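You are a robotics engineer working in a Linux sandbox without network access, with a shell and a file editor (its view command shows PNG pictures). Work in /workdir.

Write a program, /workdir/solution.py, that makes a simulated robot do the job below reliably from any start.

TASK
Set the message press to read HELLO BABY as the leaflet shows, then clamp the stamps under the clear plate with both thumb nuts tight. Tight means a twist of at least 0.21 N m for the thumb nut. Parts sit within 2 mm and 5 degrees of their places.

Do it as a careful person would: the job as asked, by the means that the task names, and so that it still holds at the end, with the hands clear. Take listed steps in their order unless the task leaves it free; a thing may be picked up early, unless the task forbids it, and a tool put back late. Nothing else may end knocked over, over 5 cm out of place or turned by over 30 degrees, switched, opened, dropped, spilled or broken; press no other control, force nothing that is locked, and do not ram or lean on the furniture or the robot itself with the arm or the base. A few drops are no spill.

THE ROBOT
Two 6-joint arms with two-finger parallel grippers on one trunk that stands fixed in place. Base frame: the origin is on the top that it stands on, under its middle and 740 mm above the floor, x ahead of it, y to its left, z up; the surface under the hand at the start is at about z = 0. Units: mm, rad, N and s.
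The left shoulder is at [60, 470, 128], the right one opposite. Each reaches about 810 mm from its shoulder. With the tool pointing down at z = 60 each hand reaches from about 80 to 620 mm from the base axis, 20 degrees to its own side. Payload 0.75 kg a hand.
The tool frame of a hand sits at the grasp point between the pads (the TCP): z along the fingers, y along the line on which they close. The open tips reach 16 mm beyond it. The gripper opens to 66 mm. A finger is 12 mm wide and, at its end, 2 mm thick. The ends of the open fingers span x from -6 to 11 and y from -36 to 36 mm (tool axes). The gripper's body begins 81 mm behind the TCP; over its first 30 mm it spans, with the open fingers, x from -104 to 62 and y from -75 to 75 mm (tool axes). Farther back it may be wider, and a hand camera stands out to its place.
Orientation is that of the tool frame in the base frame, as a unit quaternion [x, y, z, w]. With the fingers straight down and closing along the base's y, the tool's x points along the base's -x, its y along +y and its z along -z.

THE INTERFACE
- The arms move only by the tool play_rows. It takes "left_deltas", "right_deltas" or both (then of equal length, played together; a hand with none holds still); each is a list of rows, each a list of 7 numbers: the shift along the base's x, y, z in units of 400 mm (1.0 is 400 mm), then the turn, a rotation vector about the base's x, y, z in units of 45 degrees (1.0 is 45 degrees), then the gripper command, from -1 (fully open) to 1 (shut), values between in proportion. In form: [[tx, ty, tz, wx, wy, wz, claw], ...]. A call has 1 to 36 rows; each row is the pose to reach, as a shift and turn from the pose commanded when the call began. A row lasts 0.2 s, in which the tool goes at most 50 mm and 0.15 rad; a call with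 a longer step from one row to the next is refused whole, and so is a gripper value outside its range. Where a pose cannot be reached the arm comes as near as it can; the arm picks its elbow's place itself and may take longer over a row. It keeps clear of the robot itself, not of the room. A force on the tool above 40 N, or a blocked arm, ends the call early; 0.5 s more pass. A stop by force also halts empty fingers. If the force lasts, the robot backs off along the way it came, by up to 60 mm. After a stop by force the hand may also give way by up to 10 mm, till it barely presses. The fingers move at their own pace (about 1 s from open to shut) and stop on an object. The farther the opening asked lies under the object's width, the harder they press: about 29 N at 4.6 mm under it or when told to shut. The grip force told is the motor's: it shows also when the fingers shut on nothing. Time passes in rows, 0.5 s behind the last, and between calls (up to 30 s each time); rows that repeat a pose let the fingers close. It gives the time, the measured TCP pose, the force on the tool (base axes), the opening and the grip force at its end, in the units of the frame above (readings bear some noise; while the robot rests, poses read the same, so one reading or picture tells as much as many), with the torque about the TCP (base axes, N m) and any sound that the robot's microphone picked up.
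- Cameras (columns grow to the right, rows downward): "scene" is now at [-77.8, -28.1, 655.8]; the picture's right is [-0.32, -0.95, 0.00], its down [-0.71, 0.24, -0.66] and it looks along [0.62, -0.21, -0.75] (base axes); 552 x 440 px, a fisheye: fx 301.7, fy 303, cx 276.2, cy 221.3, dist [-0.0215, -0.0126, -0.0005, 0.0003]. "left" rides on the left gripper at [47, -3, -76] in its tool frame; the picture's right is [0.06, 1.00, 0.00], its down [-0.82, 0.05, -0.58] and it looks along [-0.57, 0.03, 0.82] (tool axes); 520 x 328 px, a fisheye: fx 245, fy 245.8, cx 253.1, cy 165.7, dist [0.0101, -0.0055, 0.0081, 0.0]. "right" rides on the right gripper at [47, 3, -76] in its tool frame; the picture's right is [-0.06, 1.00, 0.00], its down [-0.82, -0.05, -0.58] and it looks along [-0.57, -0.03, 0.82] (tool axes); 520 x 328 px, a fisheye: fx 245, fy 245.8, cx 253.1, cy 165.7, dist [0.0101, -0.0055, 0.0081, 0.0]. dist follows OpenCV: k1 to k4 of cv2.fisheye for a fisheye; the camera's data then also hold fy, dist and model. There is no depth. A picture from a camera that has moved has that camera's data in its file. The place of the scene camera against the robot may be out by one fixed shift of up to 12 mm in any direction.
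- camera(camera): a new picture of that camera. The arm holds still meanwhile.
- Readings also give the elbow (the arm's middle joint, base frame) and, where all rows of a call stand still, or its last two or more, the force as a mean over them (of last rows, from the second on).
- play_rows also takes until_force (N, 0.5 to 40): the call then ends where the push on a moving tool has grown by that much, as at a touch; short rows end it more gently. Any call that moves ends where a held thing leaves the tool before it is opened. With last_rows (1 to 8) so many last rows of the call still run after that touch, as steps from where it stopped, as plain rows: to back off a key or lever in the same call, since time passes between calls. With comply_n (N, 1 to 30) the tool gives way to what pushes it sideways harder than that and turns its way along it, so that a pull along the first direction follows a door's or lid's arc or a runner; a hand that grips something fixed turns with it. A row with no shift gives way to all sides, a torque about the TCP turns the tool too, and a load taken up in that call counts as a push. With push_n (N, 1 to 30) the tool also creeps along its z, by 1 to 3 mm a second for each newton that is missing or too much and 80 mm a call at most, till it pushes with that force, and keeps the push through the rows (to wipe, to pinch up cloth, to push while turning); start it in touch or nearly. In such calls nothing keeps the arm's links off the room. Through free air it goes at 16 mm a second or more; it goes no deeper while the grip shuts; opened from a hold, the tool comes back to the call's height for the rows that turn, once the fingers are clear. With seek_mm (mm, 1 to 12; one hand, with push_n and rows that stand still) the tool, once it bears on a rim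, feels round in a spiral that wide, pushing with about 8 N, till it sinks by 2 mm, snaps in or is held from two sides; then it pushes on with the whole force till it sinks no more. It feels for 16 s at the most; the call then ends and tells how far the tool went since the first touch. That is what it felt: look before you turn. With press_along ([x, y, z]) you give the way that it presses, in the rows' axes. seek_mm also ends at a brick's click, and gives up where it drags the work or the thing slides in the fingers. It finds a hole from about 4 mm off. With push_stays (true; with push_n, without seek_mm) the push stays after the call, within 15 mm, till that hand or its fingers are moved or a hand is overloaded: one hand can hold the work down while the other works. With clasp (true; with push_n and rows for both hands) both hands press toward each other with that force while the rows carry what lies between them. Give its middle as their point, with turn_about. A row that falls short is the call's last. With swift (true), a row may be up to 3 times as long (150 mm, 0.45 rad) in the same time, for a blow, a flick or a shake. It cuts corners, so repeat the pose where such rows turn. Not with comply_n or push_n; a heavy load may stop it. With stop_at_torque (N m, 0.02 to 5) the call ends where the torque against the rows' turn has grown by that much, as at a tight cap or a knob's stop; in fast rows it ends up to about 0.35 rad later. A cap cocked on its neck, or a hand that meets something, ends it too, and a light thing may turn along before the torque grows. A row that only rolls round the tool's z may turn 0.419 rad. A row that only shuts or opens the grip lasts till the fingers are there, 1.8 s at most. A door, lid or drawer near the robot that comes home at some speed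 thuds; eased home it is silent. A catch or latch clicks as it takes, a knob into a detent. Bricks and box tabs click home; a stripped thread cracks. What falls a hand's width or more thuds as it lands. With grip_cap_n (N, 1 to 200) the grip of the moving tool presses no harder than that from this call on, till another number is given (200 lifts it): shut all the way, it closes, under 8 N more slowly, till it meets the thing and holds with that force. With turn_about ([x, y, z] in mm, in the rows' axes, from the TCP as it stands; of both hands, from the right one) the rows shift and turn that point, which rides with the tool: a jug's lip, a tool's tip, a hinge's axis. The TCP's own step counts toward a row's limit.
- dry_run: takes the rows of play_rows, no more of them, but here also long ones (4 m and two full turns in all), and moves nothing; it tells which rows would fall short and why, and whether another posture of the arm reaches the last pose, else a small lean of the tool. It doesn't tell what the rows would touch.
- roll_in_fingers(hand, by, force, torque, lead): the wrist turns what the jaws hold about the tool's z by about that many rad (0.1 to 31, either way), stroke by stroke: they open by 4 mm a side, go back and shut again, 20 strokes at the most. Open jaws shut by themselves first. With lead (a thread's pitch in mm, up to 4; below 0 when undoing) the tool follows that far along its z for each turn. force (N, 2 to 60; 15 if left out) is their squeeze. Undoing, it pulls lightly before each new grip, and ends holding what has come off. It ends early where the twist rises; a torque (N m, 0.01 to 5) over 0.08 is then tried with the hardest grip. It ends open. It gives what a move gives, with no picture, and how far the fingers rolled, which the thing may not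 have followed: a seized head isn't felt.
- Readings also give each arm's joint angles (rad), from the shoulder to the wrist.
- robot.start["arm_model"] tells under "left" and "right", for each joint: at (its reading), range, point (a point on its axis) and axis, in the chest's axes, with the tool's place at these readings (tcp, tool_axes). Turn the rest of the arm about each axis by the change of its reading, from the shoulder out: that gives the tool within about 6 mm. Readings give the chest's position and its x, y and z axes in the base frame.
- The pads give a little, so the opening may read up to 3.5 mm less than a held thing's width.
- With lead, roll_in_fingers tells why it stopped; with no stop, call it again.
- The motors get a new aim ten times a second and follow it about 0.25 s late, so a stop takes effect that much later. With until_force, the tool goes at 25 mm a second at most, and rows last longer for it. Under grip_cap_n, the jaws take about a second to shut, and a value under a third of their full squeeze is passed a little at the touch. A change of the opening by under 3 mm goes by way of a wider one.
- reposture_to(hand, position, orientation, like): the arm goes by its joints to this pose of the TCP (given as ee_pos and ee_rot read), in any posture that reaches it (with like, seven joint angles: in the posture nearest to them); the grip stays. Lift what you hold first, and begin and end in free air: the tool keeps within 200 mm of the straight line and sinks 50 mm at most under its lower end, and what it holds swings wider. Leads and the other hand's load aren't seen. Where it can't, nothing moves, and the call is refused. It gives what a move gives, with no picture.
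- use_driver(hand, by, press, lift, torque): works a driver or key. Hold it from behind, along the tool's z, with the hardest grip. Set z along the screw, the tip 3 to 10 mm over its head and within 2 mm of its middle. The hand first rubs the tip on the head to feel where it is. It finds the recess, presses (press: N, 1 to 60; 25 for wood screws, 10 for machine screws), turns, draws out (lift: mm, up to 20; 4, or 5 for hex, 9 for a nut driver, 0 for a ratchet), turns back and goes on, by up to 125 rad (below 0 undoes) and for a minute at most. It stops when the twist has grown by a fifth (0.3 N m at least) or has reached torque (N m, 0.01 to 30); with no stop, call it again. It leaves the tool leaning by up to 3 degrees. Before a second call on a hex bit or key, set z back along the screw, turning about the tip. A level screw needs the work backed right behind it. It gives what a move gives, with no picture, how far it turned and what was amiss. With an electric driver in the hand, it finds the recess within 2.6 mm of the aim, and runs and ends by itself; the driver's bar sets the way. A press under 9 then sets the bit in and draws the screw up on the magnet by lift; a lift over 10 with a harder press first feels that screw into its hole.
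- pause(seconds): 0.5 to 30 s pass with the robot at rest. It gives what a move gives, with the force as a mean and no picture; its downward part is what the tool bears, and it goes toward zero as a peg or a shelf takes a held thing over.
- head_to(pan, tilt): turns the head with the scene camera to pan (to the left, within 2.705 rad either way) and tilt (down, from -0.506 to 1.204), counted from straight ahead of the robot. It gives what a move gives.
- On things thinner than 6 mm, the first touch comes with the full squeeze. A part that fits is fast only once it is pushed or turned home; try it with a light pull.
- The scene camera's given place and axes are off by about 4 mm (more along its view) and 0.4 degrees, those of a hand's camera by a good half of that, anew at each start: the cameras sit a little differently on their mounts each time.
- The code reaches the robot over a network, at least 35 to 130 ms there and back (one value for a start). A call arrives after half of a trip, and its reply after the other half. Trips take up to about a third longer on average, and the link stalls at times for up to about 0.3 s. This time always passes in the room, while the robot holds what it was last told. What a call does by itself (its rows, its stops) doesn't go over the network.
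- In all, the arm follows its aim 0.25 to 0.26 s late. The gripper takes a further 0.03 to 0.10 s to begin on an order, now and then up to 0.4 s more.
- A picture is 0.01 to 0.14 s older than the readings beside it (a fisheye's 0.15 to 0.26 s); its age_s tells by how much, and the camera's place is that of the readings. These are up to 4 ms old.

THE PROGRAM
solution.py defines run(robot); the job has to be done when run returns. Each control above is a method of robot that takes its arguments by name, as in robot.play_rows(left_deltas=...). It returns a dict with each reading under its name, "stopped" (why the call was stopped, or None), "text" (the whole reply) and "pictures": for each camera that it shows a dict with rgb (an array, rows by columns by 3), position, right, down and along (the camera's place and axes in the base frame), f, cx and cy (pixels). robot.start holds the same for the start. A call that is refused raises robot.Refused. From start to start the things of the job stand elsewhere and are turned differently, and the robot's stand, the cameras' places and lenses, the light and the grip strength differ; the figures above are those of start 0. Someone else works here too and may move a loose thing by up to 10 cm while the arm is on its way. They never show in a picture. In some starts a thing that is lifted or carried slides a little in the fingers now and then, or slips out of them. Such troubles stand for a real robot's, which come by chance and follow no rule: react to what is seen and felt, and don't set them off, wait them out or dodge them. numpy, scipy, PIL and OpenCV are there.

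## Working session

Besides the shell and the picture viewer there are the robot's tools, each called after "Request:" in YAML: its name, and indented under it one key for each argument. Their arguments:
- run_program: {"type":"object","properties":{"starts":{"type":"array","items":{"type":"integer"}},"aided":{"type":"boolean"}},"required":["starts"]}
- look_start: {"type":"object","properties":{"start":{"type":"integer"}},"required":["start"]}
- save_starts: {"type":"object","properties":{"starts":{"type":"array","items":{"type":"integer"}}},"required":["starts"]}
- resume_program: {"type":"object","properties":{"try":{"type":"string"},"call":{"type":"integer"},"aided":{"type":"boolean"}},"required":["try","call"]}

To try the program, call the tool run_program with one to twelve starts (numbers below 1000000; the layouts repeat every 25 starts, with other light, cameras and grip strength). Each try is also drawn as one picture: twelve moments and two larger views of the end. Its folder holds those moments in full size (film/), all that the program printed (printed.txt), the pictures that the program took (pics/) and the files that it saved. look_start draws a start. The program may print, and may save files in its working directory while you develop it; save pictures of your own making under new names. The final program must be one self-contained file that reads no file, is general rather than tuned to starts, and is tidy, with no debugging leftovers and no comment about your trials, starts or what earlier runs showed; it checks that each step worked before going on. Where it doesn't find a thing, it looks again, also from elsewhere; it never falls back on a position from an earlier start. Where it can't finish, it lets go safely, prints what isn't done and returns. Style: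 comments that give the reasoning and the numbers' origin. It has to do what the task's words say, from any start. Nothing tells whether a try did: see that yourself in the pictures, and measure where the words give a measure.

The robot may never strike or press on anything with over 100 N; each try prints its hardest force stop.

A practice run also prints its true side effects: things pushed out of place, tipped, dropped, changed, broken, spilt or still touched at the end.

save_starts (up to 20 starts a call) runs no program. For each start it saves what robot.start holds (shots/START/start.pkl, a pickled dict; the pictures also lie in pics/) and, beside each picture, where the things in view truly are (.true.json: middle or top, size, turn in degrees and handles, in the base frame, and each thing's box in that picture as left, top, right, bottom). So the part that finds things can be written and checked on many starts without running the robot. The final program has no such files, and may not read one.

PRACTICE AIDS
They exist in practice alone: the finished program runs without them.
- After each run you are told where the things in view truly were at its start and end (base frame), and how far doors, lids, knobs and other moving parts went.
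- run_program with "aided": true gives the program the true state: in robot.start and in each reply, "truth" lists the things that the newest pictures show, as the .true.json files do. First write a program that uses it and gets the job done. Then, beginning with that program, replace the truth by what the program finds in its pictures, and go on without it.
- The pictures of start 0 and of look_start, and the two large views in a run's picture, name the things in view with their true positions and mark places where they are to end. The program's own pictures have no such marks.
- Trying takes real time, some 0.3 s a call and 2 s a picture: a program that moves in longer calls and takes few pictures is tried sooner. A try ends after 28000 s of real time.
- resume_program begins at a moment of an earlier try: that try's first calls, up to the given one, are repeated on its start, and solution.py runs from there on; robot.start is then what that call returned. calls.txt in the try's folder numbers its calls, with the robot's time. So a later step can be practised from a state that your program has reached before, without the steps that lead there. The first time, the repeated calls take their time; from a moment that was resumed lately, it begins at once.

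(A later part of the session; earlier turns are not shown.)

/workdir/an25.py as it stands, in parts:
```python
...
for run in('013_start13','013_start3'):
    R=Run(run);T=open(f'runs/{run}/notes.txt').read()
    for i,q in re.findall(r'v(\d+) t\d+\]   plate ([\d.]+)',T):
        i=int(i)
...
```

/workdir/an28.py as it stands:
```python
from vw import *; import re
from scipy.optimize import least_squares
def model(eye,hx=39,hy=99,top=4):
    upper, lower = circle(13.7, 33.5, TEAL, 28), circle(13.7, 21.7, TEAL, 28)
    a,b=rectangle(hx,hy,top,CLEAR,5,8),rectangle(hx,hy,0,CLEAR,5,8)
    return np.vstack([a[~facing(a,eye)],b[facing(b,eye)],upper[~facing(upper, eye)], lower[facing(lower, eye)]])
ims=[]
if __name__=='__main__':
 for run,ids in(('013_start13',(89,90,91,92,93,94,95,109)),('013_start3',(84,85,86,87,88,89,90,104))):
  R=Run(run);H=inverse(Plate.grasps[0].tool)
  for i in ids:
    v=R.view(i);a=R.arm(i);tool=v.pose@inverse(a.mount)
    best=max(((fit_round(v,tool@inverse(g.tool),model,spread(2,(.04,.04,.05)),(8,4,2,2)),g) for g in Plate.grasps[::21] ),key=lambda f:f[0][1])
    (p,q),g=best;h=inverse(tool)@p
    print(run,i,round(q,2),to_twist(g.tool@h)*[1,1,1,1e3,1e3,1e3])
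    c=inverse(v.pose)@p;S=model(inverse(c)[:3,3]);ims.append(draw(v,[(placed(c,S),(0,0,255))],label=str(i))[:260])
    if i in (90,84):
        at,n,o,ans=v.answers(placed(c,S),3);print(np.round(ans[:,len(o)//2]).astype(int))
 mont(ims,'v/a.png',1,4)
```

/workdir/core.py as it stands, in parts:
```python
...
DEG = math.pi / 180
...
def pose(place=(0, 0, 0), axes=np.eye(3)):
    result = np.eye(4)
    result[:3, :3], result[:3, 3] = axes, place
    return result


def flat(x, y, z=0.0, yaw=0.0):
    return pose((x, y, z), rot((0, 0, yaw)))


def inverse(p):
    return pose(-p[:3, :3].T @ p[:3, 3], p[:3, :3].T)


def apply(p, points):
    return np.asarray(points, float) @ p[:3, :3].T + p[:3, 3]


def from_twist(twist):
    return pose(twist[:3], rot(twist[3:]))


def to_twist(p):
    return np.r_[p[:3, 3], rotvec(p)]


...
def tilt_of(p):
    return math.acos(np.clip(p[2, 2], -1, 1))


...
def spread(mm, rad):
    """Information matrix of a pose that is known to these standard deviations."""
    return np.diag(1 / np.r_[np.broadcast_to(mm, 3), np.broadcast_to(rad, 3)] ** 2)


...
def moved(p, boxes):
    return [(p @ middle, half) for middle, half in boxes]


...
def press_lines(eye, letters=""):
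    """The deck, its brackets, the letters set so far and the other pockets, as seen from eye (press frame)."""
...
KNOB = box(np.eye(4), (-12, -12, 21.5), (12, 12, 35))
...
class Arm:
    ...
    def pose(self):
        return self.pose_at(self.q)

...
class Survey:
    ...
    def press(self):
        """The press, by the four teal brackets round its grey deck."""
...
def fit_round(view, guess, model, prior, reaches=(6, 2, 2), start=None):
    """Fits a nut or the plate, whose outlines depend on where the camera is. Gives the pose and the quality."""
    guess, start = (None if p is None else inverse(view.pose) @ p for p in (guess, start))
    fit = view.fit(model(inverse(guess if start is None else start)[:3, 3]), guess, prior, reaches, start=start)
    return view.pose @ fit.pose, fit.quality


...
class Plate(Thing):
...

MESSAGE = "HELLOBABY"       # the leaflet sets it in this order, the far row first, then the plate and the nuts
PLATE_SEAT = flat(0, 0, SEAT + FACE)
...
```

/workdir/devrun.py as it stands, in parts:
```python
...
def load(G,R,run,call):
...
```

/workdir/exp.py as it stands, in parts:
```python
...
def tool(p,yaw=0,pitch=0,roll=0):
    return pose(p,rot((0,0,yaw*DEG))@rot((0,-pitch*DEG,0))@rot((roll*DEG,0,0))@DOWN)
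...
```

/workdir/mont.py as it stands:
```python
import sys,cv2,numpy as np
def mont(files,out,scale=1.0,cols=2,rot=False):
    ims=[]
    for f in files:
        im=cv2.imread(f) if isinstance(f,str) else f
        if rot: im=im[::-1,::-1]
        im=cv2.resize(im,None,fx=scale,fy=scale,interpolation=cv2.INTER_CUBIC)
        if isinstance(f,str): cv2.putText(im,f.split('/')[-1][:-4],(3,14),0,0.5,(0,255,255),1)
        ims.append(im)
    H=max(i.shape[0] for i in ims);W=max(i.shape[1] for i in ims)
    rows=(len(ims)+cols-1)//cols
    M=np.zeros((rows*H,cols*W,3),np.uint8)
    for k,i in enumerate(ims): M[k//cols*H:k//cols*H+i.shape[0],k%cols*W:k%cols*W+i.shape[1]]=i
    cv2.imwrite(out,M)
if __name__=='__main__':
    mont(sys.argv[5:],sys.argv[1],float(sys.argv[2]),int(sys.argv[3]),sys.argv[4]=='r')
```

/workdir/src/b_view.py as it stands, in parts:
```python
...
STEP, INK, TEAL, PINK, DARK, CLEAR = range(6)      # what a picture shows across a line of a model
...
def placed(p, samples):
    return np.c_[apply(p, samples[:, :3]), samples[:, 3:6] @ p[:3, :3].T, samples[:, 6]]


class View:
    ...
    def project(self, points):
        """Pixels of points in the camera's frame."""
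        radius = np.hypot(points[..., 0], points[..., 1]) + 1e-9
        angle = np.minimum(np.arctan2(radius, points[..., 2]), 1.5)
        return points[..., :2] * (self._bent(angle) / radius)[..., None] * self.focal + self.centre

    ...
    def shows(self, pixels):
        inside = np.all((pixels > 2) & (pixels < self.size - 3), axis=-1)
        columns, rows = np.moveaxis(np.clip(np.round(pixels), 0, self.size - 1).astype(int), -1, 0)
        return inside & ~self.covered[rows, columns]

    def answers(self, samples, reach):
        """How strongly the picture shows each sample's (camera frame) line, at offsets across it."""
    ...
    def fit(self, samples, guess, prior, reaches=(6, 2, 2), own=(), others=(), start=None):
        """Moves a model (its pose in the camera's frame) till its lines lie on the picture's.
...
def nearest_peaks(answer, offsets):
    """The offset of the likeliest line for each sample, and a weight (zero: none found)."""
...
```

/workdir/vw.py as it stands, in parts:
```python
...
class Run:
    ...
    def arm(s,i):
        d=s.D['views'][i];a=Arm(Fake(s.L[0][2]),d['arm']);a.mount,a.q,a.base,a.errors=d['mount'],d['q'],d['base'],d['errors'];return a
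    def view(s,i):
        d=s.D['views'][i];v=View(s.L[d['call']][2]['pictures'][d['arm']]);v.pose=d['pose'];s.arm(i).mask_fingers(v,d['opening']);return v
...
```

View /workdir/v/a.png

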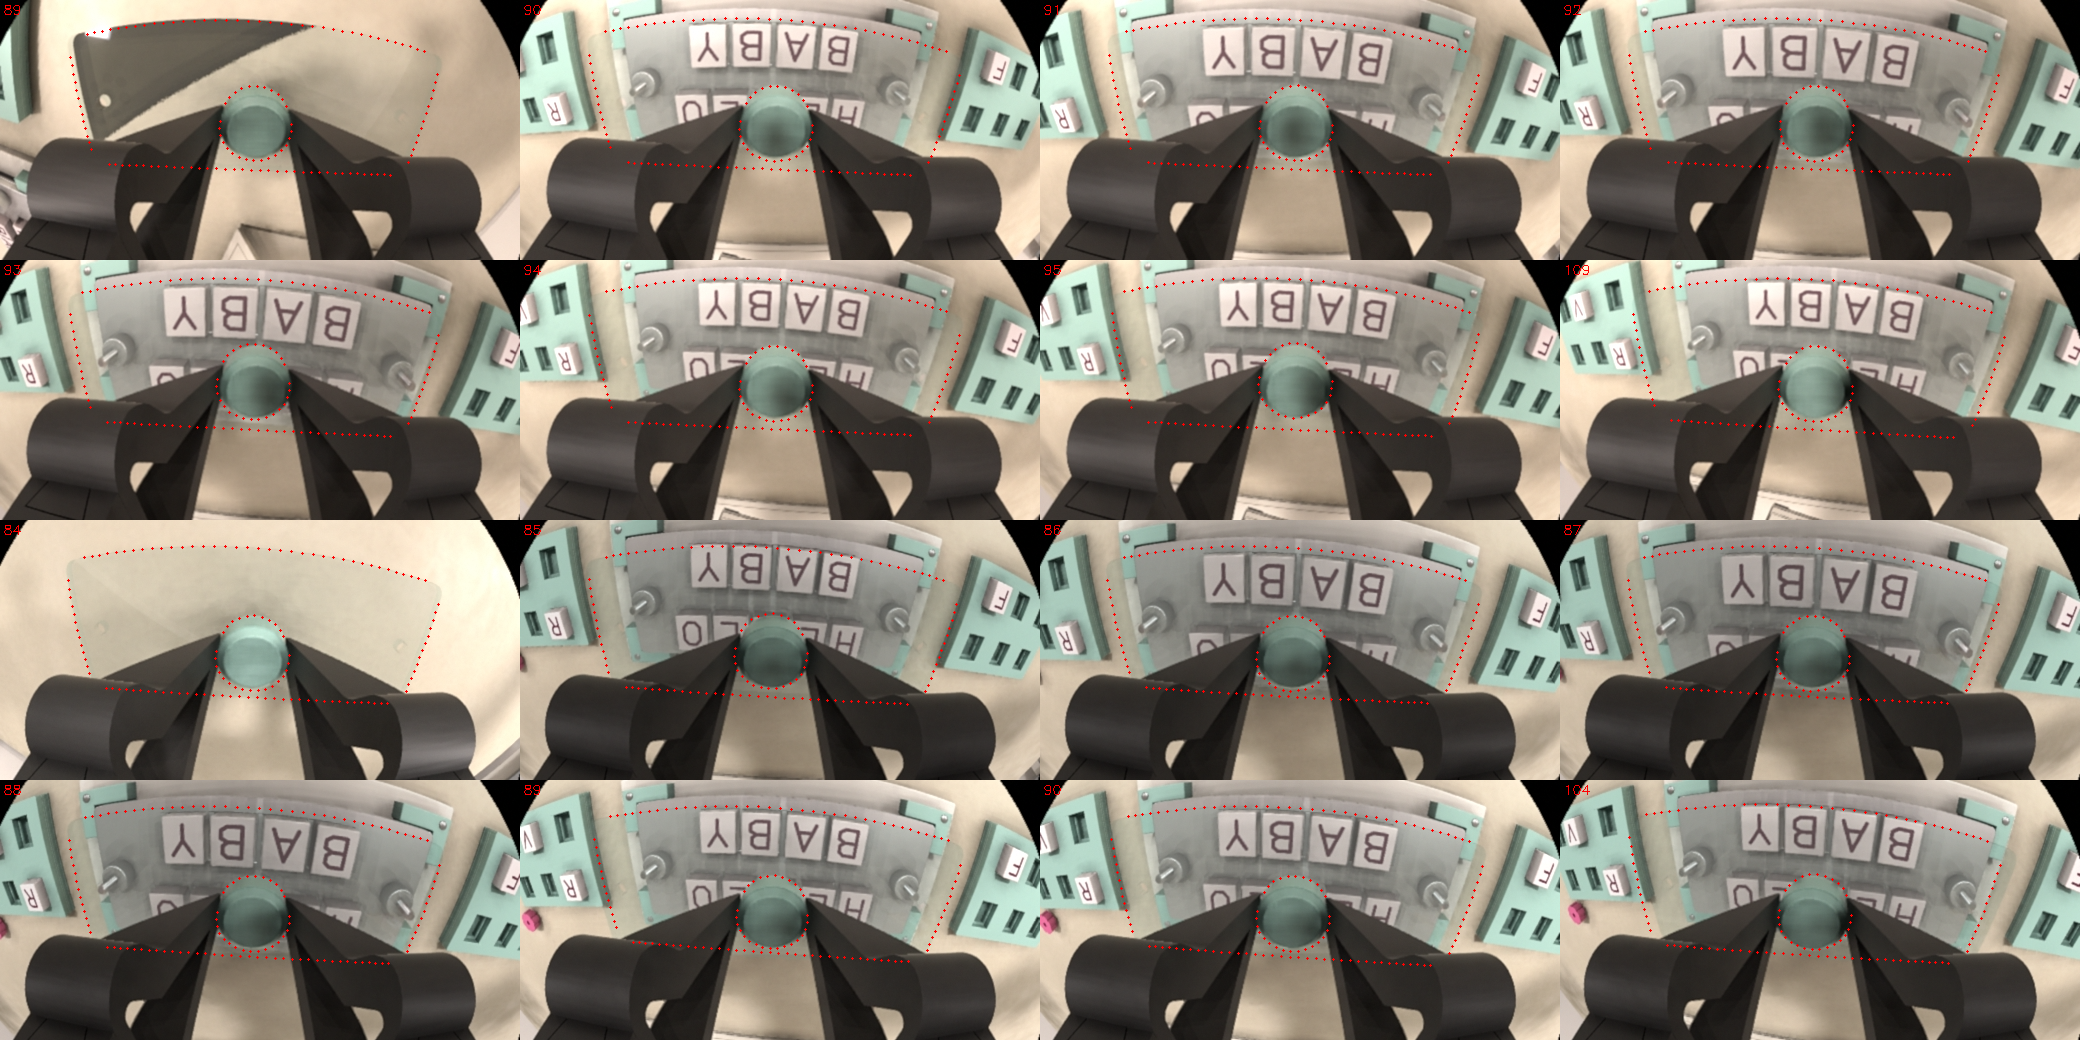

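```bash
cd /workdir; cat > an29.py <<'E'
from vw import *; import re
for run in ('013_start13','013_start3'):
    R=Run(run);last=None
    for i in range(80,R.n):
        c=R.D['views'][i]['call'];T=R.L[c][2].get('truth',[])
        t=[t for t in T if 'plate' in t['name']];f=[t for t in T if 'press' in t['name']]
        if t and f and i<115 or t and i>R.n-6: print(run,i,t[0]['centre'],t[0].get('yaw'),t[0].get('size'),{k:v for k,v in t[0].items() if k not in('centre','yaw','size','name','box')},f and f[0]['centre'],f and f[0]['yaw'])
E
python an29.py | cut -c1-220
```

```text
013_start13 80 [480.0, 176.0, 18.0] 16.0 [198.0, 78.0, 35.0] {'tilt': 0, 'foot_top_z': [0.0, 35.0]} [295.0, -31.0, 28.0] -90.0
013_start13 81 [480.0, 176.0, 18.0] 16.0 [198.0, 78.0, 35.0] {'tilt': 0, 'foot_top_z': [0.0, 35.0]} [295.0, -31.0, 28.0] -90.0
013_start13 82 [480.0, 176.0, 18.0] 16.0 [198.0, 78.0, 35.0] {'tilt': 0, 'foot_top_z': [0.0, 35.0]} [295.0, -31.0, 28.0] -90.0
013_start13 83 [480.0, 176.0, 18.0] 16.0 [198.0, 78.0, 35.0] {'tilt': 0, 'foot_top_z': [0.0, 35.0]} [295.0, -31.0, 28.0] -90.0
013_start13 84 [480.0, 176.0, 18.0] 16.0 [198.0, 78.0, 35.0] {'tilt': 0, 'foot_top_z': [0.0, 35.0]} [295.0, -31.0, 28.0] -90.0
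013_start13 85 [480.0, 176.0, 18.0] 16.0 [198.0, 78.0, 35.0] {'tilt': 0, 'foot_top_z': [0.0, 35.0]} [295.0, -31.0, 28.0] -90.0
013_start13 86 [480.0, 176.0, 18.0] 16.0 [198.0, 78.0, 35.0] {'tilt': 0, 'foot_top_z': [0.0, 35.0]} [295.0, -30.0, 28.0] -90.0
013_start13 87 [480.0, 176.0, 18.0] 16.0 [198.0, 78.0, 35.0] {'tilt': 0, 'foot_top_z': [0.0, 35.0]} [295.0, -30.0, 28.0] -90.0
013_start13 88 [480.0, 176.0, 18.0] 16.0 [198.0, 78.0, 35.0] {'tilt': 0, 'foot_top_z': [0.0, 35.0]} [295.0, -30.0, 28.0] -90.0
013_start13 89 [480.0, 176.0, 18.0] 16.0 [198.0, 78.0, 35.0] {'tilt': 0, 'foot_top_z': [0.0, 35.0]} [295.0, -30.0, 28.0] -90.0
013_start13 90 [296.0, -30.0, 79.0] 89.0 [198.0, 78.0, 35.0] {'tilt': 1, 'foot_top_z': [59.0, 98.0]} [295.0, -30.0, 28.0] -90.0
013_start13 91 [295.0, -31.0, 61.0] 90.0 [198.0, 78.0, 35.0] {'tilt': 2, 'foot_top_z': [41.0, 81.0]} [295.0, -30.0, 28.0] -90.0
013_start13 92 [295.0, -31.0, 57.0] 90.0 [198.0, 78.0, 35.0] {'tilt': 3, 'foot_top_z': [35.0, 78.0]} [295.0, -30.0, 28.0] -90.0
013_start13 93 [295.0, -30.0, 56.0] 90.0 [198.0, 78.0, 35.0] {'tilt': 3, 'foot_top_z': [32.0, 80.0]} [295.0, -30.0, 28.0] -90.0
013_start13 94 [296.0, -31.0, 77.0] 91.0 [198.0, 78.0, 35.0] {'tilt': 3, 'foot_top_z': [54.0, 101.0]} [295.0, -31.0, 28.0] -90.0
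013_start13 95 [295.0, -32.0, 73.0] 90.0 [198.0, 78.0, 35.0] {'tilt': 5, 'foot_top_z': [46.0, 100.0]} [295.0, -31.0, 28.0] -90.0
013_start13 96 [294.0, -32.0, 84.0] 90.0 [198.0, 78.0, 35.0] {'tilt': 5, 'foot_top_z': [58.0, 111.0]} [295.0, -31.0, 28.0] -90.0
013_start13 97 [294.0, -33.0, 70.0] 90.0 [198.0, 78.0, 35.0] {'tilt': 3, 'foot_top_z': [47.0, 93.0]} [295.0, -31.0, 28.0] -90.0
013_start13 98 [294.0, -30.0, 80.0] 90.0 [198.0, 78.0, 35.0] {'tilt': 3, 'foot_top_z': [58.0, 102.0]} [295.0, -31.0, 28.0] -90.0
013_start13 99 [296.0, -30.0, 64.0] 90.0 [198.0, 78.0, 35.0] {'tilt': 3, 'foot_top_z': [41.0, 86.0]} [295.0, -31.0, 28.0] -90.0
013_start13 100 [296.0, -30.0, 61.0] 90.0 [198.0, 78.0, 35.0] {'tilt': 3, 'foot_top_z': [38.0, 83.0]} [296.0, -31.0, 28.0] -90.0
013_start13 101 [296.0, -31.0, 80.0] 90.0 [198.0, 78.0, 35.0] {'tilt': 3, 'foot_top_z': [57.0, 103.0]} [296.0, -31.0, 28.0] -90.0
013_start13 102 [296.0, -31.0, 72.0] 90.0 [198.0, 78.0, 35.0] {'tilt': 4, 'foot_top_z': [47.0, 97.0]} [296.0, -31.0, 28.0] -90.0
013_start13 103 [297.0, -30.0, 84.0] 90.0 [198.0, 78.0, 35.0] {'tilt': 4, 'foot_top_z': [59.0, 108.0]} [296.0, -31.0, 28.0] -90.0
013_start13 104 [296.0, -31.0, 65.0] 91.0 [198.0, 78.0, 35.0] {'tilt': 2, 'foot_top_z': [45.0, 86.0]} [296.0, -31.0, 28.0] -90.0
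013_start13 105 [296.0, -29.0, 79.0] 91.0 [198.0, 78.0, 35.0] {'tilt': 2, 'foot_top_z': [59.0, 100.0]} [295.0, -31.0, 28.0] -90.0
013_start13 106 [295.0, -30.0, 65.0] 90.0 [198.0, 78.0, 35.0] {'tilt': 4, 'foot_top_z': [40.0, 90.0]} [295.0, -31.0, 28.0] -90.0
013_start13 107 [295.0, -30.0, 62.0] 90.0 [198.0, 78.0, 35.0] {'tilt': 4, 'foot_top_z': [37.0, 87.0]} [295.0, -31.0, 28.0] -90.0
013_start13 108 [294.0, -30.0, 80.0] 90.0 [198.0, 78.0, 35.0] {'tilt': 4, 'foot_top_z': [56.0, 104.0]} [295.0, -31.0, 28.0] -90.0
013_start13 109 [295.0, -33.0, 75.0] 90.0 [198.0, 78.0, 35.0] {'tilt': 7, 'foot_top_z': [45.0, 105.0]} [295.0, -31.0, 28.0] -90.0
013_start13 110 [131.0, 18.0, 43.0] 60.0 [198.0, 78.0, 35.0] {'tilt': 5, 'foot_top_z': [17.0, 69.0]} [295.0, -31.0, 28.0] -90.0
013_start13 111 [134.0, 20.0, 18.0] 59.0 [198.0, 78.0, 35.0] {'tilt': 0, 'foot_top_z': [0.0, 35.0]} [295.0, -31.0, 28.0] -90.0
013_start13 112 [134.0, 19.0, 18.0] 59.0 [198.0, 78.0, 35.0] {'tilt': 0, 'foot_top_z': [0.0, 35.0]} [295.0, -31.0, 28.0] -90.0
013_start13 113 [295.0, -29.0, 78.0] -91.0 [198.0, 78.0, 35.0] {'tilt': 1, 'foot_top_z': [59.0, 97.0]} [295.0, -31.0, 28.0] -90.0
013_start13 114 [296.0, -31.0, 66.0] -90.0 [198.0, 78.0, 35.0] {'tilt': 1, 'foot_top_z': [47.0, 85.0]} [295.0, -31.0, 28.0] -90.0
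013_start13 366 [295.0, -29.0, 51.0] 90.0 [198.0, 78.0, 35.0] {'tilt': 0, 'foot_top_z': [34.0, 69.0]} [295.0, -29.0, 28.0] -90.0
013_start13 367 [295.0, -29.0, 51.0] 90.0 [198.0, 78.0, 35.0] {'tilt': 0, 'foot_top_z': [34.0, 69.0]} [295.0, -29.0, 28.0] -90.0
013_start13 368 [295.0, -29.0, 51.0] 90.0 [198.0, 78.0, 35.0] {'tilt': 0, 'foot_top_z': [34.0, 69.0]} [295.0, -29.0, 28.0] -90.0
013_start13 369 [295.0, -29.0, 51.0] 90.0 [198.0, 78.0, 35.0] {'tilt': 0, 'foot_top_z': [34.0, 69.0]} [295.0, -29.0, 28.0] -90.0
013_start13 370 [295.0, -29.0, 51.0] 90.0 [198.0, 78.0, 35.0] {'tilt': 0, 'foot_top_z': [34.0, 69.0]} [295.0, -29.0, 28.0] -90.0
013_start3 80 [451.0, 362.0, 18.0] 121.0 [198.0, 78.0, 35.0] {'tilt': 0, 'foot_top_z': [0.0, 35.0]} [245.0, 20.0, 28.0] -90.0
013_start3 81 [451.0, 362.0, 18.0] 121.0 [198.0, 78.0, 35.0] {'tilt': 0, 'foot_top_z': [0.0, 35.0]} [245.0, 20.0, 28.0] -90.0
013_start3 82 [451.0, 362.0, 18.0] 121.0 [198.0, 78.0, 35.0] {'tilt': 0, 'foot_top_z': [0.0, 35.0]} [245.0, 20.0, 28.0] -90.0
013_start3 83 [451.0, 362.0, 18.0] 121.0 [198.0, 78.0, 35.0] {'tilt': 0, 'foot_top_z': [0.0, 35.0]} [245.0, 20.0, 28.0] -90.0
013_start3 84 [450.0, 362.0, 18.0] 121.0 [198.0, 78.0, 35.0] {'tilt': 0, 'foot_top_z': [0.0, 35.0]} [245.0, 20.0, 28.0] -90.0
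013_start3 85 [248.0, 21.0, 80.0] 90.0 [198.0, 78.0, 35.0] {'tilt': 2, 'foot_top_z': [62.0, 99.0]} [245.0, 20.0, 28.0] -90.0
013_start3 86 [245.0, 20.0, 61.0] 90.0 [198.0, 78.0, 35.0] {'tilt': 1, 'foot_top_z': [42.0, 80.0]} [245.0, 20.0, 28.0] -90.0
013_start3 87 [245.0, 20.0, 56.0] 90.0 [198.0, 78.0, 35.0] {'tilt': 3, 'foot_top_z': [34.0, 79.0]} [245.0, 20.0, 28.0] -90.0
013_start3 88 [244.0, 20.0, 56.0] 90.0 [198.0, 78.0, 35.0] {'tilt': 4, 'foot_top_z': [32.0, 81.0]} [245.0, 20.0, 28.0] -90.0
013_start3 89 [243.0, 19.0, 79.0] 89.0 [198.0, 78.0, 35.0] {'tilt': 4, 'foot_top_z': [55.0, 104.0]} [245.0, 20.0, 28.0] -90.0
013_start3 90 [244.0, 17.0, 70.0] 90.0 [198.0, 78.0, 35.0] {'tilt': 3, 'foot_top_z': [47.0, 94.0]} [245.0, 20.0, 28.0] -90.0
013_start3 91 [244.0, 18.0, 83.0] 90.0 [198.0, 78.0, 35.0] {'tilt': 3, 'foot_top_z': [60.0, 105.0]} [245.0, 20.0, 28.0] -90.0
013_start3 92 [247.0, 20.0, 69.0] 90.0 [198.0, 78.0, 35.0] {'tilt': 2, 'foot_top_z': [47.0, 91.0]} [245.0, 20.0, 28.0] -90.0
013_start3 93 [247.0, 22.0, 80.0] 90.0 [198.0, 78.0, 35.0] {'tilt': 2, 'foot_top_z': [59.0, 102.0]} [245.0, 20.0, 28.0] -90.0
013_start3 94 [247.0, 20.0, 72.0] 90.0 [198.0, 78.0, 35.0] {'tilt': 4, 'foot_top_z': [47.0, 98.0]} [245.0, 20.0, 28.0] -90.0
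013_start3 95 [246.0, 19.0, 81.0] 89.0 [198.0, 78.0, 35.0] {'tilt': 4, 'foot_top_z': [56.0, 106.0]} [245.0, 20.0, 28.0] -90.0
013_start3 96 [247.0, 18.0, 69.0] 89.0 [198.0, 78.0, 35.0] {'tilt': 3, 'foot_top_z': [47.0, 90.0]} [245.0, 20.0, 28.0] -90.0
013_start3 97 [246.0, 19.0, 80.0] 89.0 [198.0, 78.0, 35.0] {'tilt': 2, 'foot_top_z': [60.0, 100.0]} [245.0, 20.0, 28.0] -90.0
013_start3 98 [244.0, 18.0, 71.0] 89.0 [198.0, 78.0, 35.0] {'tilt': 4, 'foot_top_z': [47.0, 96.0]} [245.0, 20.0, 28.0] -90.0
013_start3 99 [243.0, 19.0, 80.0] 89.0 [198.0, 78.0, 35.0] {'tilt': 3, 'foot_top_z': [56.0, 103.0]} [245.0, 20.0, 28.0] -90.0
013_start3 100 [245.0, 20.0, 65.0] 90.0 [198.0, 78.0, 35.0] {'tilt': 3, 'foot_top_z': [42.0, 87.0]} [245.0, 20.0, 28.0] -90.0
013_start3 101 [245.0, 20.0, 60.0] 90.0 [198.0, 78.0, 35.0] {'tilt': 3, 'foot_top_z': [37.0, 83.0]} [245.0, 20.0, 28.0] -90.0
013_start3 102 [245.0, 20.0, 56.0] 89.0 [198.0, 78.0, 35.0] {'tilt': 3, 'foot_top_z': [33.0, 79.0]} [245.0, 20.0, 28.0] -90.0
013_start3 103 [245.0, 19.0, 83.0] 89.0 [198.0, 78.0, 35.0] {'tilt': 3, 'foot_top_z': [59.0, 106.0]} [245.0, 20.0, 28.0] -90.0
013_start3 104 [247.0, 18.0, 70.0] 89.0 [198.0, 78.0, 35.0] {'tilt': 3, 'foot_top_z': [47.0, 92.0]} [245.0, 20.0, 28.0] -90.0
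013_start3 105 [401.0, 30.0, 38.0] 90.0 [198.0, 78.0, 35.0] {'tilt': 3, 'foot_top_z': [14.0, 61.0]} [245.0, 20.0, 28.0] -90.0
013_start3 106 [399.0, 23.0, 18.0] 89.0 [198.0, 78.0, 35.0] {'tilt': 0, 'foot_top_z': [0.0, 35.0]} [245.0, 20.0, 28.0] -90.0
013_start3 107 [399.0, 23.0, 18.0] 89.0 [198.0, 78.0, 35.0] {'tilt': 0, 'foot_top_z': [0.0, 35.0]} [245.0, 20.0, 28.0] -90.0
013_start3 108 [399.0, 24.0, 18.0] 89.0 [198.0, 78.0, 35.0] {'tilt': 0, 'foot_top_z': [0.0, 35.0]} [245.0, 20.0, 28.0] -90.0
013_start3 109 [245.0, 20.0, 78.0] -90.0 [198.0, 78.0, 35.0] {'tilt': 1, 'foot_top_z': [59.0, 96.0]} [245.0, 20.0, 28.0] -90.0
013_start3 110 [246.0, 19.0, 66.0] -90.0 [198.0, 78.0, 35.0] {'tilt': 1, 'foot_top_z': [48.0, 85.0]} [245.0, 20.0, 28.0] -90.0
013_start3 111 [247.0, 20.0, 79.0] -90.0 [198.0, 78.0, 35.0] {'tilt': 1, 'foot_top_z': [61.0, 98.0]} [245.0, 20.0, 28.0] -90.0
013_start3 112 [246.0, 17.0, 67.0] -90.0 [198.0, 78.0, 35.0] {'tilt': 3, 'foot_top_z': [47.0, 87.0]} [245.0, 20.0, 28.0] -90.0
013_start3 113 [244.0, 20.0, 82.0] -90.0 [198.0, 78.0, 35.0] {'tilt': 3, 'foot_top_z': [62.0, 102.0]} [245.0, 20.0, 28.0] -90.0
013_start3 114 [245.0, 20.0, 64.0] -91.0 [198.0, 78.0, 35.0] {'tilt': 1, 'foot_top_z': [45.0, 83.0]} [245.0, 20.0, 28.0] -90.0
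013_start3 342 [245.0, 22.0, 83.0] -90.0 [198.0, 78.0, 35.0] {'tilt': 6, 'foot_top_z': [60.0, 106.0]} [245.0, 20.0, 28.0] -90.0
013_start3 343 [244.0, 21.0, 67.0] -90.0 [198.0, 78.0, 35.0] {'tilt': 5, 'foot_top_z': [45.0, 89.0]} [245.0, 20.0, 28.0] -90.0
013_start3 344 [241.0, 20.0, 65.0] -90.0 [198.0, 78.0, 35.0] {'tilt': 15, 'foot_top_z': [36.0, 93.0]} [245.0, 20.0, 28.0] -90.0
013_start3 345 [240.0, 21.0, 65.0] -90.0 [198.0, 78.0, 35.0] {'tilt': 14, 'foot_top_z': [36.0, 93.0]} [245.0, 20.0, 28.0] -90.0
013_start3 346 [245.0, 21.0, 51.0] -90.0 [198.0, 78.0, 35.0] {'tilt': 0, 'foot_top_z': [34.0, 69.0]} [245.0, 20.0, 28.0] -90.0
```

```bash
cd /workdir; cat > an30.py <<'E'
from vw import *; import re
from an28 import model
from scipy.optimize import least_squares
def edge(v,p,S,reach=3):
    pts=apply(p,S[:,:3]);S=S[v.shows(v.project(pts))]
    at,normal,offs,ans=v.answers(placed(p,S),reach);sh,w=nearest_peaks(ans,offs);return S[w>.5],(at+normal*sh[:,None])[w>.5],normal[w>.5]
data=[]
for run,ids in(('013_start13',list(range(90,110))+list(range(113,135))),('013_start3',list(range(85,105))+list(range(109,130)))):
  R=Run(run)
  for i in ids:
    T=R.L[R.D['views'][i]['call']][2].get('truth',[]);t=[t for t in T if 'plate' in t['name']];f=[t for t in T if 'press' in t['name']]
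    if not t or not f or np.hypot(*(np.array(t[0]['centre'])-f[0]['centre'])[:2])>6: continue
    v=R.view(i);a=R.arm(i);tool=v.pose@inverse(a.mount)
    (p,q),g=max(((fit_round(v,tool@inverse(g.tool)@pose((0,0,2)),model,spread(1.5,(.03,.03,.02)),(5,2,2)),g) for g in Plate.grasps[::42] ),key=lambda f:f[0][1])
    gs=inverse(v.pose)@R.press;fp=v.fit(press_lines(inverse(gs)[:3,3],'HELLOBABY'),gs,spread(3,.015),(8,2,2),others=moved(inverse(v.pose)@p,[KNOB]))
    e=inverse(fp.pose)@inverse(v.pose)@p;c=apply(e,(0,0,17.5))
    tr=np.array(t[0]['centre'])-(*f[0]['centre'][:2],0)
    print(run,i,round(q,2),round(fp.quality,2),c-tr,round(tilt_of(e)/DEG,1),t[0]['tilt'],to_twist(g.tool@inverse(tool)@p)*[1,1,1,1e3,1e3,1e3])
    if q>.65: data.append((v,inverse(v.pose)@p,fp.pose,tr))
pickle.dump(data,open('/tmp/pl.pkl','wb'))
E
python an30.py
```

```text
013_start13 90 0.62 0.9 [-1.07  0.95  2.4 ] 1.6 1 [-0.9   0.09  2.95  1.02 -2.85  4.65]
013_start13 91 0.76 0.87 [-1.43  0.52  2.59] 2.5 2 [ 0.79 -0.02  2.45  2.88  4.64  3.98]
013_start13 92 0.72 0.86 [-1.48  0.73  2.33] 3.5 3 [-0.79  0.06  2.35 -4.87 -0.48  3.42]
013_start13 93 0.72 0.86 [-1.81 -0.9   2.03] 4.6 3 [ -0.82  -0.74   2.33  11.2  -23.95   4.89]
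013_start13 94 0.59 0.88 [-1.6  -0.59  2.63] 3.4 3 [-0.84 -0.01  2.64  3.26 -1.36  5.24]
013_start13 95 0.53 0.86 [-1.01 -0.3   2.08] 5.3 5 [ 0.93 -0.08  2.51 -4.05 -4.4   4.66]
013_start13 96 0.56 0.88 [-0.86 -0.24  2.83] 5.5 5 [ 0.82 -0.08  2.75 -3.74  3.12  4.21]
013_start13 97 0.66 0.87 [-1.74 -0.79  2.25] 4.0 3 [-0.82  0.52  2.84 32.5  -5.19  5.61]
013_start13 98 0.66 0.87 [-1.9  -0.78  2.66] 3.3 3 [-0.85  0.78  3.2  28.66 -4.67  5.96]
013_start13 99 0.75 0.85 [-1.36 -0.09  1.9 ] 3.1 3 [-0.89  0.72  2.81 31.26  4.23  6.96]
013_start13 100 0.74 0.85 [-0.62 -0.39  2.79] 3.4 3 [-0.89  0.89  2.89 29.86 -1.33  6.78]
013_start13 101 0.53 0.85 [-0.52 -1.07  2.22] 3.8 3 [  0.9   -0.29   2.51 -40.25  26.24   6.52]
013_start13 102 0.56 0.85 [-0.07 -0.11  2.13] 4.3 4 [  0.91  -0.88   2.77 -30.04  -3.49   7.19]
013_start13 103 0.54 0.86 [-0.83  0.15  1.97] 3.9 4 [-0.83  0.81  3.08 32.04 -3.9   7.03]
013_start13 104 0.76 0.86 [-0.6  -0.36  2.98] 2.1 2 [  0.88  -0.71   2.88 -32.02   0.02   6.86]
013_start13 105 0.63 0.87 [-1.22 -0.55  2.44] 1.9 2 [  0.81  -0.9    2.84 -30.72   3.06   6.8 ]
013_start13 106 0.67 0.86 [-1.57 -0.8   1.99] 4.3 4 [  0.88  -0.74   2.59 -33.23  -0.21   7.2 ]
013_start13 107 0.74 0.85 [-1.96 -0.7   2.44] 4.4 4 [  0.87  -0.83   2.79 -31.73  -1.32   6.7 ]
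013_start13 108 0.63 0.86 [-1.45 -0.46  2.09] 4.2 4 [-0.93  0.78  2.85 30.23  3.28  7.52]
013_start13 109 0.57 0.84 [-1.57 -0.65  2.4 ] 7.0 7 [-0.88  0.88  3.05 33.63  0.77  7.17]
013_start13 113 0.63 0.88 [-1.67 -0.78  2.68] 0.7 1 [-0.19 -0.04  2.86  0.52 -8.08 -1.91]
013_start13 114 0.71 0.86 [-1.09 -0.7   2.16] 1.7 1 [ 0.4   0.19  2.63  2.55 -0.08 -3.83]
013_start13 115 0.47 0.86 [-2.28 -0.95  1.45] 4.0 2 [ -0.23  -0.64   1.9   -0.73 -36.67  -3.89]
013_start13 116 0.75 0.85 [-1.93 -0.53  2.53] 3.4 3 [-0.31 -0.12  2.68 -5.97 -3.18 -3.63]
013_start13 117 0.74 0.85 [-1.82 -0.63  2.53] 2.6 2 [ 0.3   0.18  2.61  6.19  4.83 -3.33]
013_start13 118 0.66 0.87 [-1.82 -0.02  2.73] 2.6 2 [-0.37 -0.18  3.11 -0.77 -6.56 -2.63]
013_start13 119 0.71 0.87 [-1.05  0.34  2.26] 2.9 2 [ 0.37  0.51  2.67  1.08  4.43 -3.35]
013_start13 120 0.74 0.86 [-1.33  0.46  2.11] 3.3 3 [ 0.34  0.07  2.56  7.02  4.07 -3.46]
013_start13 121 0.46 0.87 [-1.73 -0.13  1.45] 5.0 3 [ -0.26  -0.89   1.95   1.18 -31.1   -3.15]
013_start13 122 0.5 0.88 [-1.8   0.31  2.68] 4.1 3 [-0.26  0.11  2.46 -4.48 -8.32 -3.87]
013_start13 123 0.53 0.87 [-1.22  0.75  2.78] 3.7 3 [ 0.35  0.2   3.26  6.05  7.68 -3.75]
013_start13 124 0.69 0.87 [-1.87  0.64  1.92] 3.9 3 [ 0.35 -0.41  2.39  6.42 16.49 -3.91]
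013_start13 125 0.53 0.87 [-0.95 -0.06  2.93] 3.4 3 [-0.4  -0.35  3.38 -9.52 -5.07 -3.52]
013_start13 126 0.65 0.86 [-1.65  0.56  1.79] 5.4 3 [ -0.33   1.11   2.49  18.92 -37.42  -3.31]
013_start13 127 0.68 0.86 [-1.3   0.78  3.05] 3.7 3 [-0.33  0.45  3.41 17.47 -7.1  -3.1 ]
013_start13 128 0.75 0.87 [-1.13 -0.3   2.27] 3.2 3 [-0.3   0.41  3.04 22.68 -6.07 -3.27]
013_start13 129 0.74 0.85 [-1.24 -0.32  2.11] 5.6 5 [  0.42  -0.49   2.87 -21.28  -2.9   -2.83]
013_start13 130 0.51 0.85 [-0.46 -0.85  2.5 ] 5.8 5 [  0.3   -0.5    2.98 -20.94   3.21  -2.71]
013_start13 131 0.53 0.84 [-1.27  0.18  2.47] 6.7 6 [-0.31  0.54  3.42 18.85 -5.71 -2.84]
013_start3 85 0.62 0.88 [-1.86  0.27  2.09] 2.3 2 [ 0.12 -0.27  2.39 -4.39  4.08 -8.72]
013_start3 86 0.76 0.87 [-1.48 -0.68  1.85] 1.4 1 [-0.16  0.17  2.71  4.95 -4.14 -7.36]
013_start3 87 0.73 0.87 [-1.61  0.13  2.71] 3.0 3 [ 0.15 -0.25  2.71 -4.79  4.22 -7.48]
013_start3 88 0.74 0.87 [-1.06  0.37  2.25] 4.6 4 [-0.17  0.48  2.69 12.19 -1.57 -5.63]
013_start3 89 0.6 0.89 [-1.01  0.13  2.93] 4.5 4 [-0.29  0.34  3.17 12.93 -4.6  -5.04]
013_start3 90 0.66 0.87 [-1.72  1.12  1.86] 5.5 3 [  0.21  -1.5    2.63 -29.92  38.05  -5.35]
013_start3 91 0.55 0.88 [-1.1   0.13  1.85] 3.7 3 [-0.16  0.76  3.1  34.21 -5.5  -4.15]
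013_start3 92 0.58 0.87 [-1.21  0.77  2.4 ] 3.5 2 [  0.1   -1.16   3.12 -40.98  14.87  -5.01]
013_start3 93 0.65 0.88 [-1.27  0.6   1.93] 4.1 2 [  0.14  -1.5    2.7  -39.24  32.19  -4.89]
013_start3 94 0.47 0.87 [-1.31  0.52  0.61] 9.9 4 [ -0.24  -0.38   1.62 -43.38   0.22  -9.35]
013_start3 95 0.6 0.88 [-1.72  0.55  2.34] 4.5 4 [-0.34  1.32  3.51 52.3  -4.38 -5.08]
013_start3 96 0.47 0.87 [-1.87  0.94  0.77] 8.7 3 [  0.53  -0.5    2.61  18.85  16.22 -12.43]
013_start3 97 0.49 0.87 [-1.1   0.13  0.95] 7.6 2 [  0.58  -0.28   2.34  16.4   10.31 -11.82]
013_start3 98 0.56 0.86 [-1.32  0.18  0.93] 8.1 4 [ -0.68   0.14   2.24   2.93  27.5  -11.56]
013_start3 99 0.57 0.88 [-0.61 -0.4  -1.24] 9.9 3 [  0.7    0.63   0.49  40.1  -47.38 -15.07]
013_start3 100 0.54 0.86 [-0.31  0.01 -1.37] 5.8 3 [ -0.74   1.07   0.57  25.37  48.53 -11.62]
013_start3 101 0.55 0.86 [-1.37  1.19  0.95] 6.2 3 [ -0.66   2.07   2.94  31.94 -16.82 -12.1 ]
013_start3 102 0.49 0.83 [-2.13  0.15  0.78] 7.6 3 [  0.78  -0.98   2.71 -14.85  14.49 -15.26]
013_start3 103 0.44 0.87 [-1.22  0.08  0.47] 8.7 3 [  0.71  -0.54   2.38   7.67  10.94 -15.  ]
013_start3 104 0.4 0.87 [-1.92  0.65  0.35] 7.9 3 [ -0.8    1.03   2.31  10.06   0.34 -14.35]
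013_start3 109 0.65 0.87 [-1.86  1.19  1.87] 0.9 1 [  0.59   0.49   0.94  -8.29 -29.9    2.59]
013_start3 110 0.67 0.87 [-1.13  0.35  2.6 ] 1.8 1 [  0.44   0.06   1.17   0.27 -10.95   2.97]
013_start3 111 0.61 0.88 [-1.2   0.2   2.75] 2.3 1 [  0.53   0.12   1.4    5.87 -15.63   3.04]
013_start3 112 0.63 0.87 [-1.34  0.73  2.23] 3.4 3 [  0.56   0.05   1.29  -0.62 -14.16   3.17]
013_start3 113 0.52 0.87 [-1.33  0.58  1.83] 3.2 3 [  0.53   0.14   0.88  -4.43 -11.05   3.27]
013_start3 114 0.75 0.88 [-1.23  0.68  2.23] 1.8 1 [-0.43 -0.01  1.27  2.55 10.4   2.54]
013_start3 115 0.77 0.85 [-1.07  0.51  2.03] 3.1 2 [ 0.51 -0.08  1.22 -1.98 -9.82  3.33]
013_start3 116 0.78 0.84 [-1.03  0.43  1.88] 3.7 3 [-0.49  0.12  1.34  2.07 10.23  3.42]
013_start3 117 0.3 0.87 [-4.3   0.57 41.1 ] 2.1 0 [  3.46   0.01   2.58 -37.22 -18.69  -2.66]
013_start3 118 0.29 0.85 [-2.82  1.7  35.45] 0.8 0 [-2.62 -0.88  2.51  4.04  6.68 -7.67]
013_start3 119 0.62 0.84 [-1.55  0.27  4.2 ] 1.3 0 [  4.09  -0.16  -1.04 -11.42 -50.47  -0.59]
013_start3 120 0.62 0.89 [-1.64 -0.49  4.19] 3.0 2 [  4.14  -0.18  -1.47  -6.49 -44.98  -0.13]
013_start3 121 0.7 0.88 [-1.52 -0.29  2.37] 0.8 2 [ 1.93  0.43 -2.51 11.16 32.36  1.96]
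013_start3 122 0.68 0.89 [-1.29 -0.69  1.75] 1.3 3 [ -1.77  -0.12  -2.67 -11.18 -33.93   1.83]
013_start3 123 0.62 0.87 [-1.24 -0.72  2.62] 1.8 3 [ -1.81  -1.84  -1.56 -58.52 -40.3   -9.23]
013_start3 124 0.62 0.87 [-1.48 -1.06  2.45] 2.0 3 [ 1.98  1.68 -1.72 55.81 31.06 -7.87]
013_start3 125 0.42 0.86 [-2.06 -0.23  1.72] 6.2 3 [ -2.01  -0.43  -2.15  29.35  -6.98 -12.42]
013_start3 126 0.47 0.88 [-1.38 -0.01  2.71] 1.5 3 [ 1.79  2.24 -0.83 75.02 36.58 -3.98]
013_start3 127 0.7 0.86 [-1.28 -0.53  2.61] 1.5 0 [ 1.6   1.5  -1.42 48.65 49.52 -5.84]
013_start3 128 0.45 0.87 [-1.38 -0.15  1.04] 3.4 0 [ 1.76  1.24 -2.42 16.73 19.18 -6.28]
013_start3 129 0.7 0.86 [-1.21 -0.34  2.33] 1.8 1 [ -1.52  -0.91  -1.14 -28.12 -49.49  -5.  ]
```

```bash
cd /workdir; cat > an31.py <<'E'
from vw import *; import re
from an28 import model
from scipy.optimize import least_squares
def edge(v,p,S,reach=3):
    pts=apply(p,S[:,:3]);S=S[v.shows(v.project(pts))]
    at,normal,offs,ans=v.answers(placed(p,S),reach);sh,w=nearest_peaks(ans,offs);return S[w>.5],(at+normal*sh[:,None])[w>.5],normal[w>.5]
D=[]
for v,c,cp,tr in pickle.load(open('/tmp/pl.pkl','rb'))[:40:2]:
    D.append((v,c,edge(v,c,model(inverse(c)[:3,3])),cp,tr))
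# on the table: the dark foot gives the pose
for run in('013_start13','013_start3'):
    R=Run(run);T=open(f'runs/{run}/notes.txt').read()
    for i,q in re.findall(r'v(\d+) t\d+\]   plate ([\d.]+)',T):
        i=int(i)
        if float(q)<.77: continue
        v=R.view(i);t=[t for t in R.L[R.D['views'][i]['call']][2]['truth'] if 'plate' in t['name']][0]
        tp=[t for t in R.L[0][2]['truth'] if 'press' in t['name']][0]['centre'][:2]
        g=flat(*(np.array(t['centre'][:2])-tp+R.press[:2,3]),0,(t['yaw']+90)*DEG);P,_=fit_round(v,g,plate_lines,spread((7,7,4),(.015,.015,.05)),(18,8,4,2,2))
        P2,q2=fit_round(v,P,model,spread((3,3,4),(.015,.015,.05)),(6,2,2))
        c=inverse(v.pose)@P2;print(run,i,q,round(q2,2),to_twist(inverse(P)@P2)*[1,1,1,1e3,1e3,1e3],inverse(c)[:3,3],P[2,3])
        if len(D)<32: D.append((v,c,edge(v,c,model(inverse(c)[:3,3])),None,None))
def pts(S,x):
    hx,hy,top,ru,zu,rl,zl,bot=x;P=S[:,:3].copy();k=S[:,6]==CLEAR
    a=k&(np.abs(S[:,4])>.5);P[a,0]*=hx/39;b=k&~a;P[b,1]*=hy/99;P[k,2]=np.where(P[k,2]>2,top,bot)
    u=~k&(S[:,2]>30);l=~k&~u;P[u,:2]*=ru/13.7;P[u,2]=zu;P[l,:2]*=rl/13.7;P[l,2]=zl;return P
def res(x):
    o=[]
    for j,(v,c,(S,px,n),cp,tr) in enumerate(D):
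        p=c@from_twist(x[8+6*j:14+6*j]*[1,1,1,.01,.01,.01])
        o.append(((v.project(apply(p,pts(S,x[:8])))-px)*n).sum(1))
        if cp is not None: o.append((apply(inverse(cp)@p,(0,0,17.5))-tr)*.8)
        else: o.append(((v.pose@p)[:2,2])*60)
    return np.concatenate(o+[(x[:8]-x0[:8])*.1])
x0=np.r_[39,99,4,13.7,33.5,13.7,21.7,0,np.zeros(6*len(D))]
r=least_squares(res,x0,loss='soft_l1',f_scale=.5);print(r.x[:8],np.median(np.abs(r.fun)),np.median(np.abs(res(x0))))
C=np.linalg.inv(r.jac.T@r.jac);print(np.sqrt(np.diag(C))[:8]*.4)
E
python an31.py
```

```text
013_start13 24 0.94 0.61 [ -1.95  -0.9   -2.65 -30.66  25.74   5.01] [ 46.7  -19.48 224.07] 1.5815667972538847
013_start13 88 0.87 0.75 [-0.96 -0.26  0.31 -8.56 32.9   0.02] [ 38.15   3.76 144.61] 0.0747132953848677
013_start13 111 0.8 0.66 [  0.59  -0.32   0.86  -7.74 -27.84  -6.  ] [-39.99  -6.98 147.12] -0.15189975259025346
013_start13 133 0.8 0.71 [  0.31  -0.09   1.82   0.54 -19.27  -5.3 ] [-40.64  -0.76 143.43] -1.141275915872768
013_start13 155 0.82 0.67 [-0.48 -0.02  1.72  1.32 17.07 -3.96] [ 39.46  -0.84 142.13] -0.49922169576007036
013_start13 177 0.87 0.76 [-0.61  0.35  0.64  4.94 25.3  -3.9 ] [ 31.74  19.8  149.03] 0.14498556126520157
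013_start13 178 0.89 0.76 [-0.49  0.32  0.82  4.21 21.66 -2.72] [ 37.04  23.1  141.68] 0.21118968103223779
013_start13 197 0.82 0.77 [  0.31   0.39   1.18  -1.99 -25.54  -2.5 ] [-32.66  21.54 142.3 ] 0.10897445669417039
013_start13 216 0.84 0.74 [-0.37 -0.29  1.44  3.06 14.24 -2.34] [ 31.52 -22.21 147.66] 0.16991083416505148
013_start13 217 0.82 0.77 [-0.54 -0.24  0.92 -3.68 17.48 -0.47] [ 34.5  -22.54 141.57] -0.4662422655329692
013_start13 236 0.85 0.7 [ -0.08  -0.13   1.99   1.67 -19.17  -1.65] [-53.41  -2.69 137.23] -0.267159939863717
013_start13 237 0.81 0.62 [  0.    -0.02   1.85   0.51 -17.71  -3.2 ] [-60.31  -0.27 130.26] -0.5537136543807719
013_start13 257 0.78 0.67 [ -0.13   0.02   2.3   -0.2  -20.3    3.4 ] [-23.45  -0.66 151.09] -0.5139827716461411
013_start13 276 0.8 0.66 [ 0.36 -0.06  2.02  0.56  6.71  0.4 ] [ 21.09  -3.05 152.66] -0.42449680931716216
013_start13 277 0.78 0.63 [ 0.21  0.04  2.44  0.87 19.94  1.38] [ 22.54  -1.6  149.17] -0.6722663086737839
013_start13 302 0.87 0.61 [-0.31  0.14  2.08 -1.49  2.28 -0.2 ] [ 60.55  -3.02 137.39] -1.4641688120885874
013_start13 303 0.85 0.54 [-0.34  0.    1.95 -0.4   8.99 -1.93] [ 60.18  -0.43 129.65] -1.2327949446755326
013_start3 24 0.93 0.84 [-1.6   0.66 -1.03 20.08 29.42 -5.29] [ 51.86  19.13 224.49] 2.380500284075964
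013_start3 83 0.88 0.77 [-0.77  0.03  0.99 -0.55 31.68 -0.17] [ 41.71   2.62 143.15] 1.3880881355111967
013_start3 106 0.81 0.73 [  0.63  -0.09   1.85   2.23 -12.94   0.04] [-41.96  -3.31 149.28] 1.1487857041370262
013_start3 107 0.79 0.7 [  0.58  -0.11   2.05   1.91 -11.58   1.63] [-42.42  -1.61 139.27] 1.9962112056622914
013_start3 137 0.88 0.84 [-0.75 -0.34  0.3  -7.71 27.27  3.07] [ 33.93 -21.17 147.71] 1.287857871348649
013_start3 138 0.88 0.81 [-0.65 -0.35  0.56 -6.59 24.73  3.21] [ 36.53 -21.26 143.62] 0.9552626876551642
013_start3 160 0.85 0.76 [-0.93  0.33 -0.05  9.46 25.98 -4.31] [ 29.48  26.62 150.  ] 1.0851006801923688
013_start3 161 0.86 0.8 [-0.75  0.34  0.28  7.07 25.77 -2.84] [ 33.14  25.65 145.24] -0.17994488311271084
013_start3 183 0.86 0.81 [  0.5   -0.32   0.69  -3.26 -24.96  -0.81] [-32.91 -22.39 143.89] 1.4041191559546462
013_start3 206 0.86 0.81 [  0.56   0.32   0.72   2.99 -23.32   1.83] [-33.78  20.85 145.66] 1.7039176241873975
013_start3 230 0.87 0.6 [-0.3   0.06  1.82 -1.14 10.81 -1.21] [ 59.74   3.04 136.61] 0.5040963497912685
013_start3 231 0.86 0.61 [-0.35  0.01  2.16 -0.97 -5.12 -2.34] [ 63.15   3.85 130.06] 0.18718951660261496
013_start3 255 0.77 0.66 [-0.46  0.02  2.02 -0.22 -6.77  0.29] [-22.9    0.81 150.36] 0.8842071600109875
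013_start3 298 0.87 0.62 [ 0.42  0.26  2.25 -2.7  10.81 -1.26] [-69.72  -2.21 132.36] 0.507608263154566
013_start3 299 0.87 0.61 [  0.4   -0.06   1.57   0.79 -17.1   -1.81] [-59.01  -2.47 131.13] 0.7353817119787038
013_start3 324 0.77 0.66 [ -0.01  -0.13   2.22  -0.31 -21.67 -11.76] [-22.39  -5.12 155.39] 1.016521955967562
013_start3 325 0.79 0.64 [ -0.05  -0.13   2.24   0.28 -22.17  -8.37] [-22.75  -2.94 153.49] -1.1691649725034665
[ 39.97 100.3    4.7   14.04  31.3   13.43  18.73   0.34] 0.21495918893817062 0.3009385317553317
[0.12 0.32 0.37 0.05 0.3  0.06 0.37 0.56]
```

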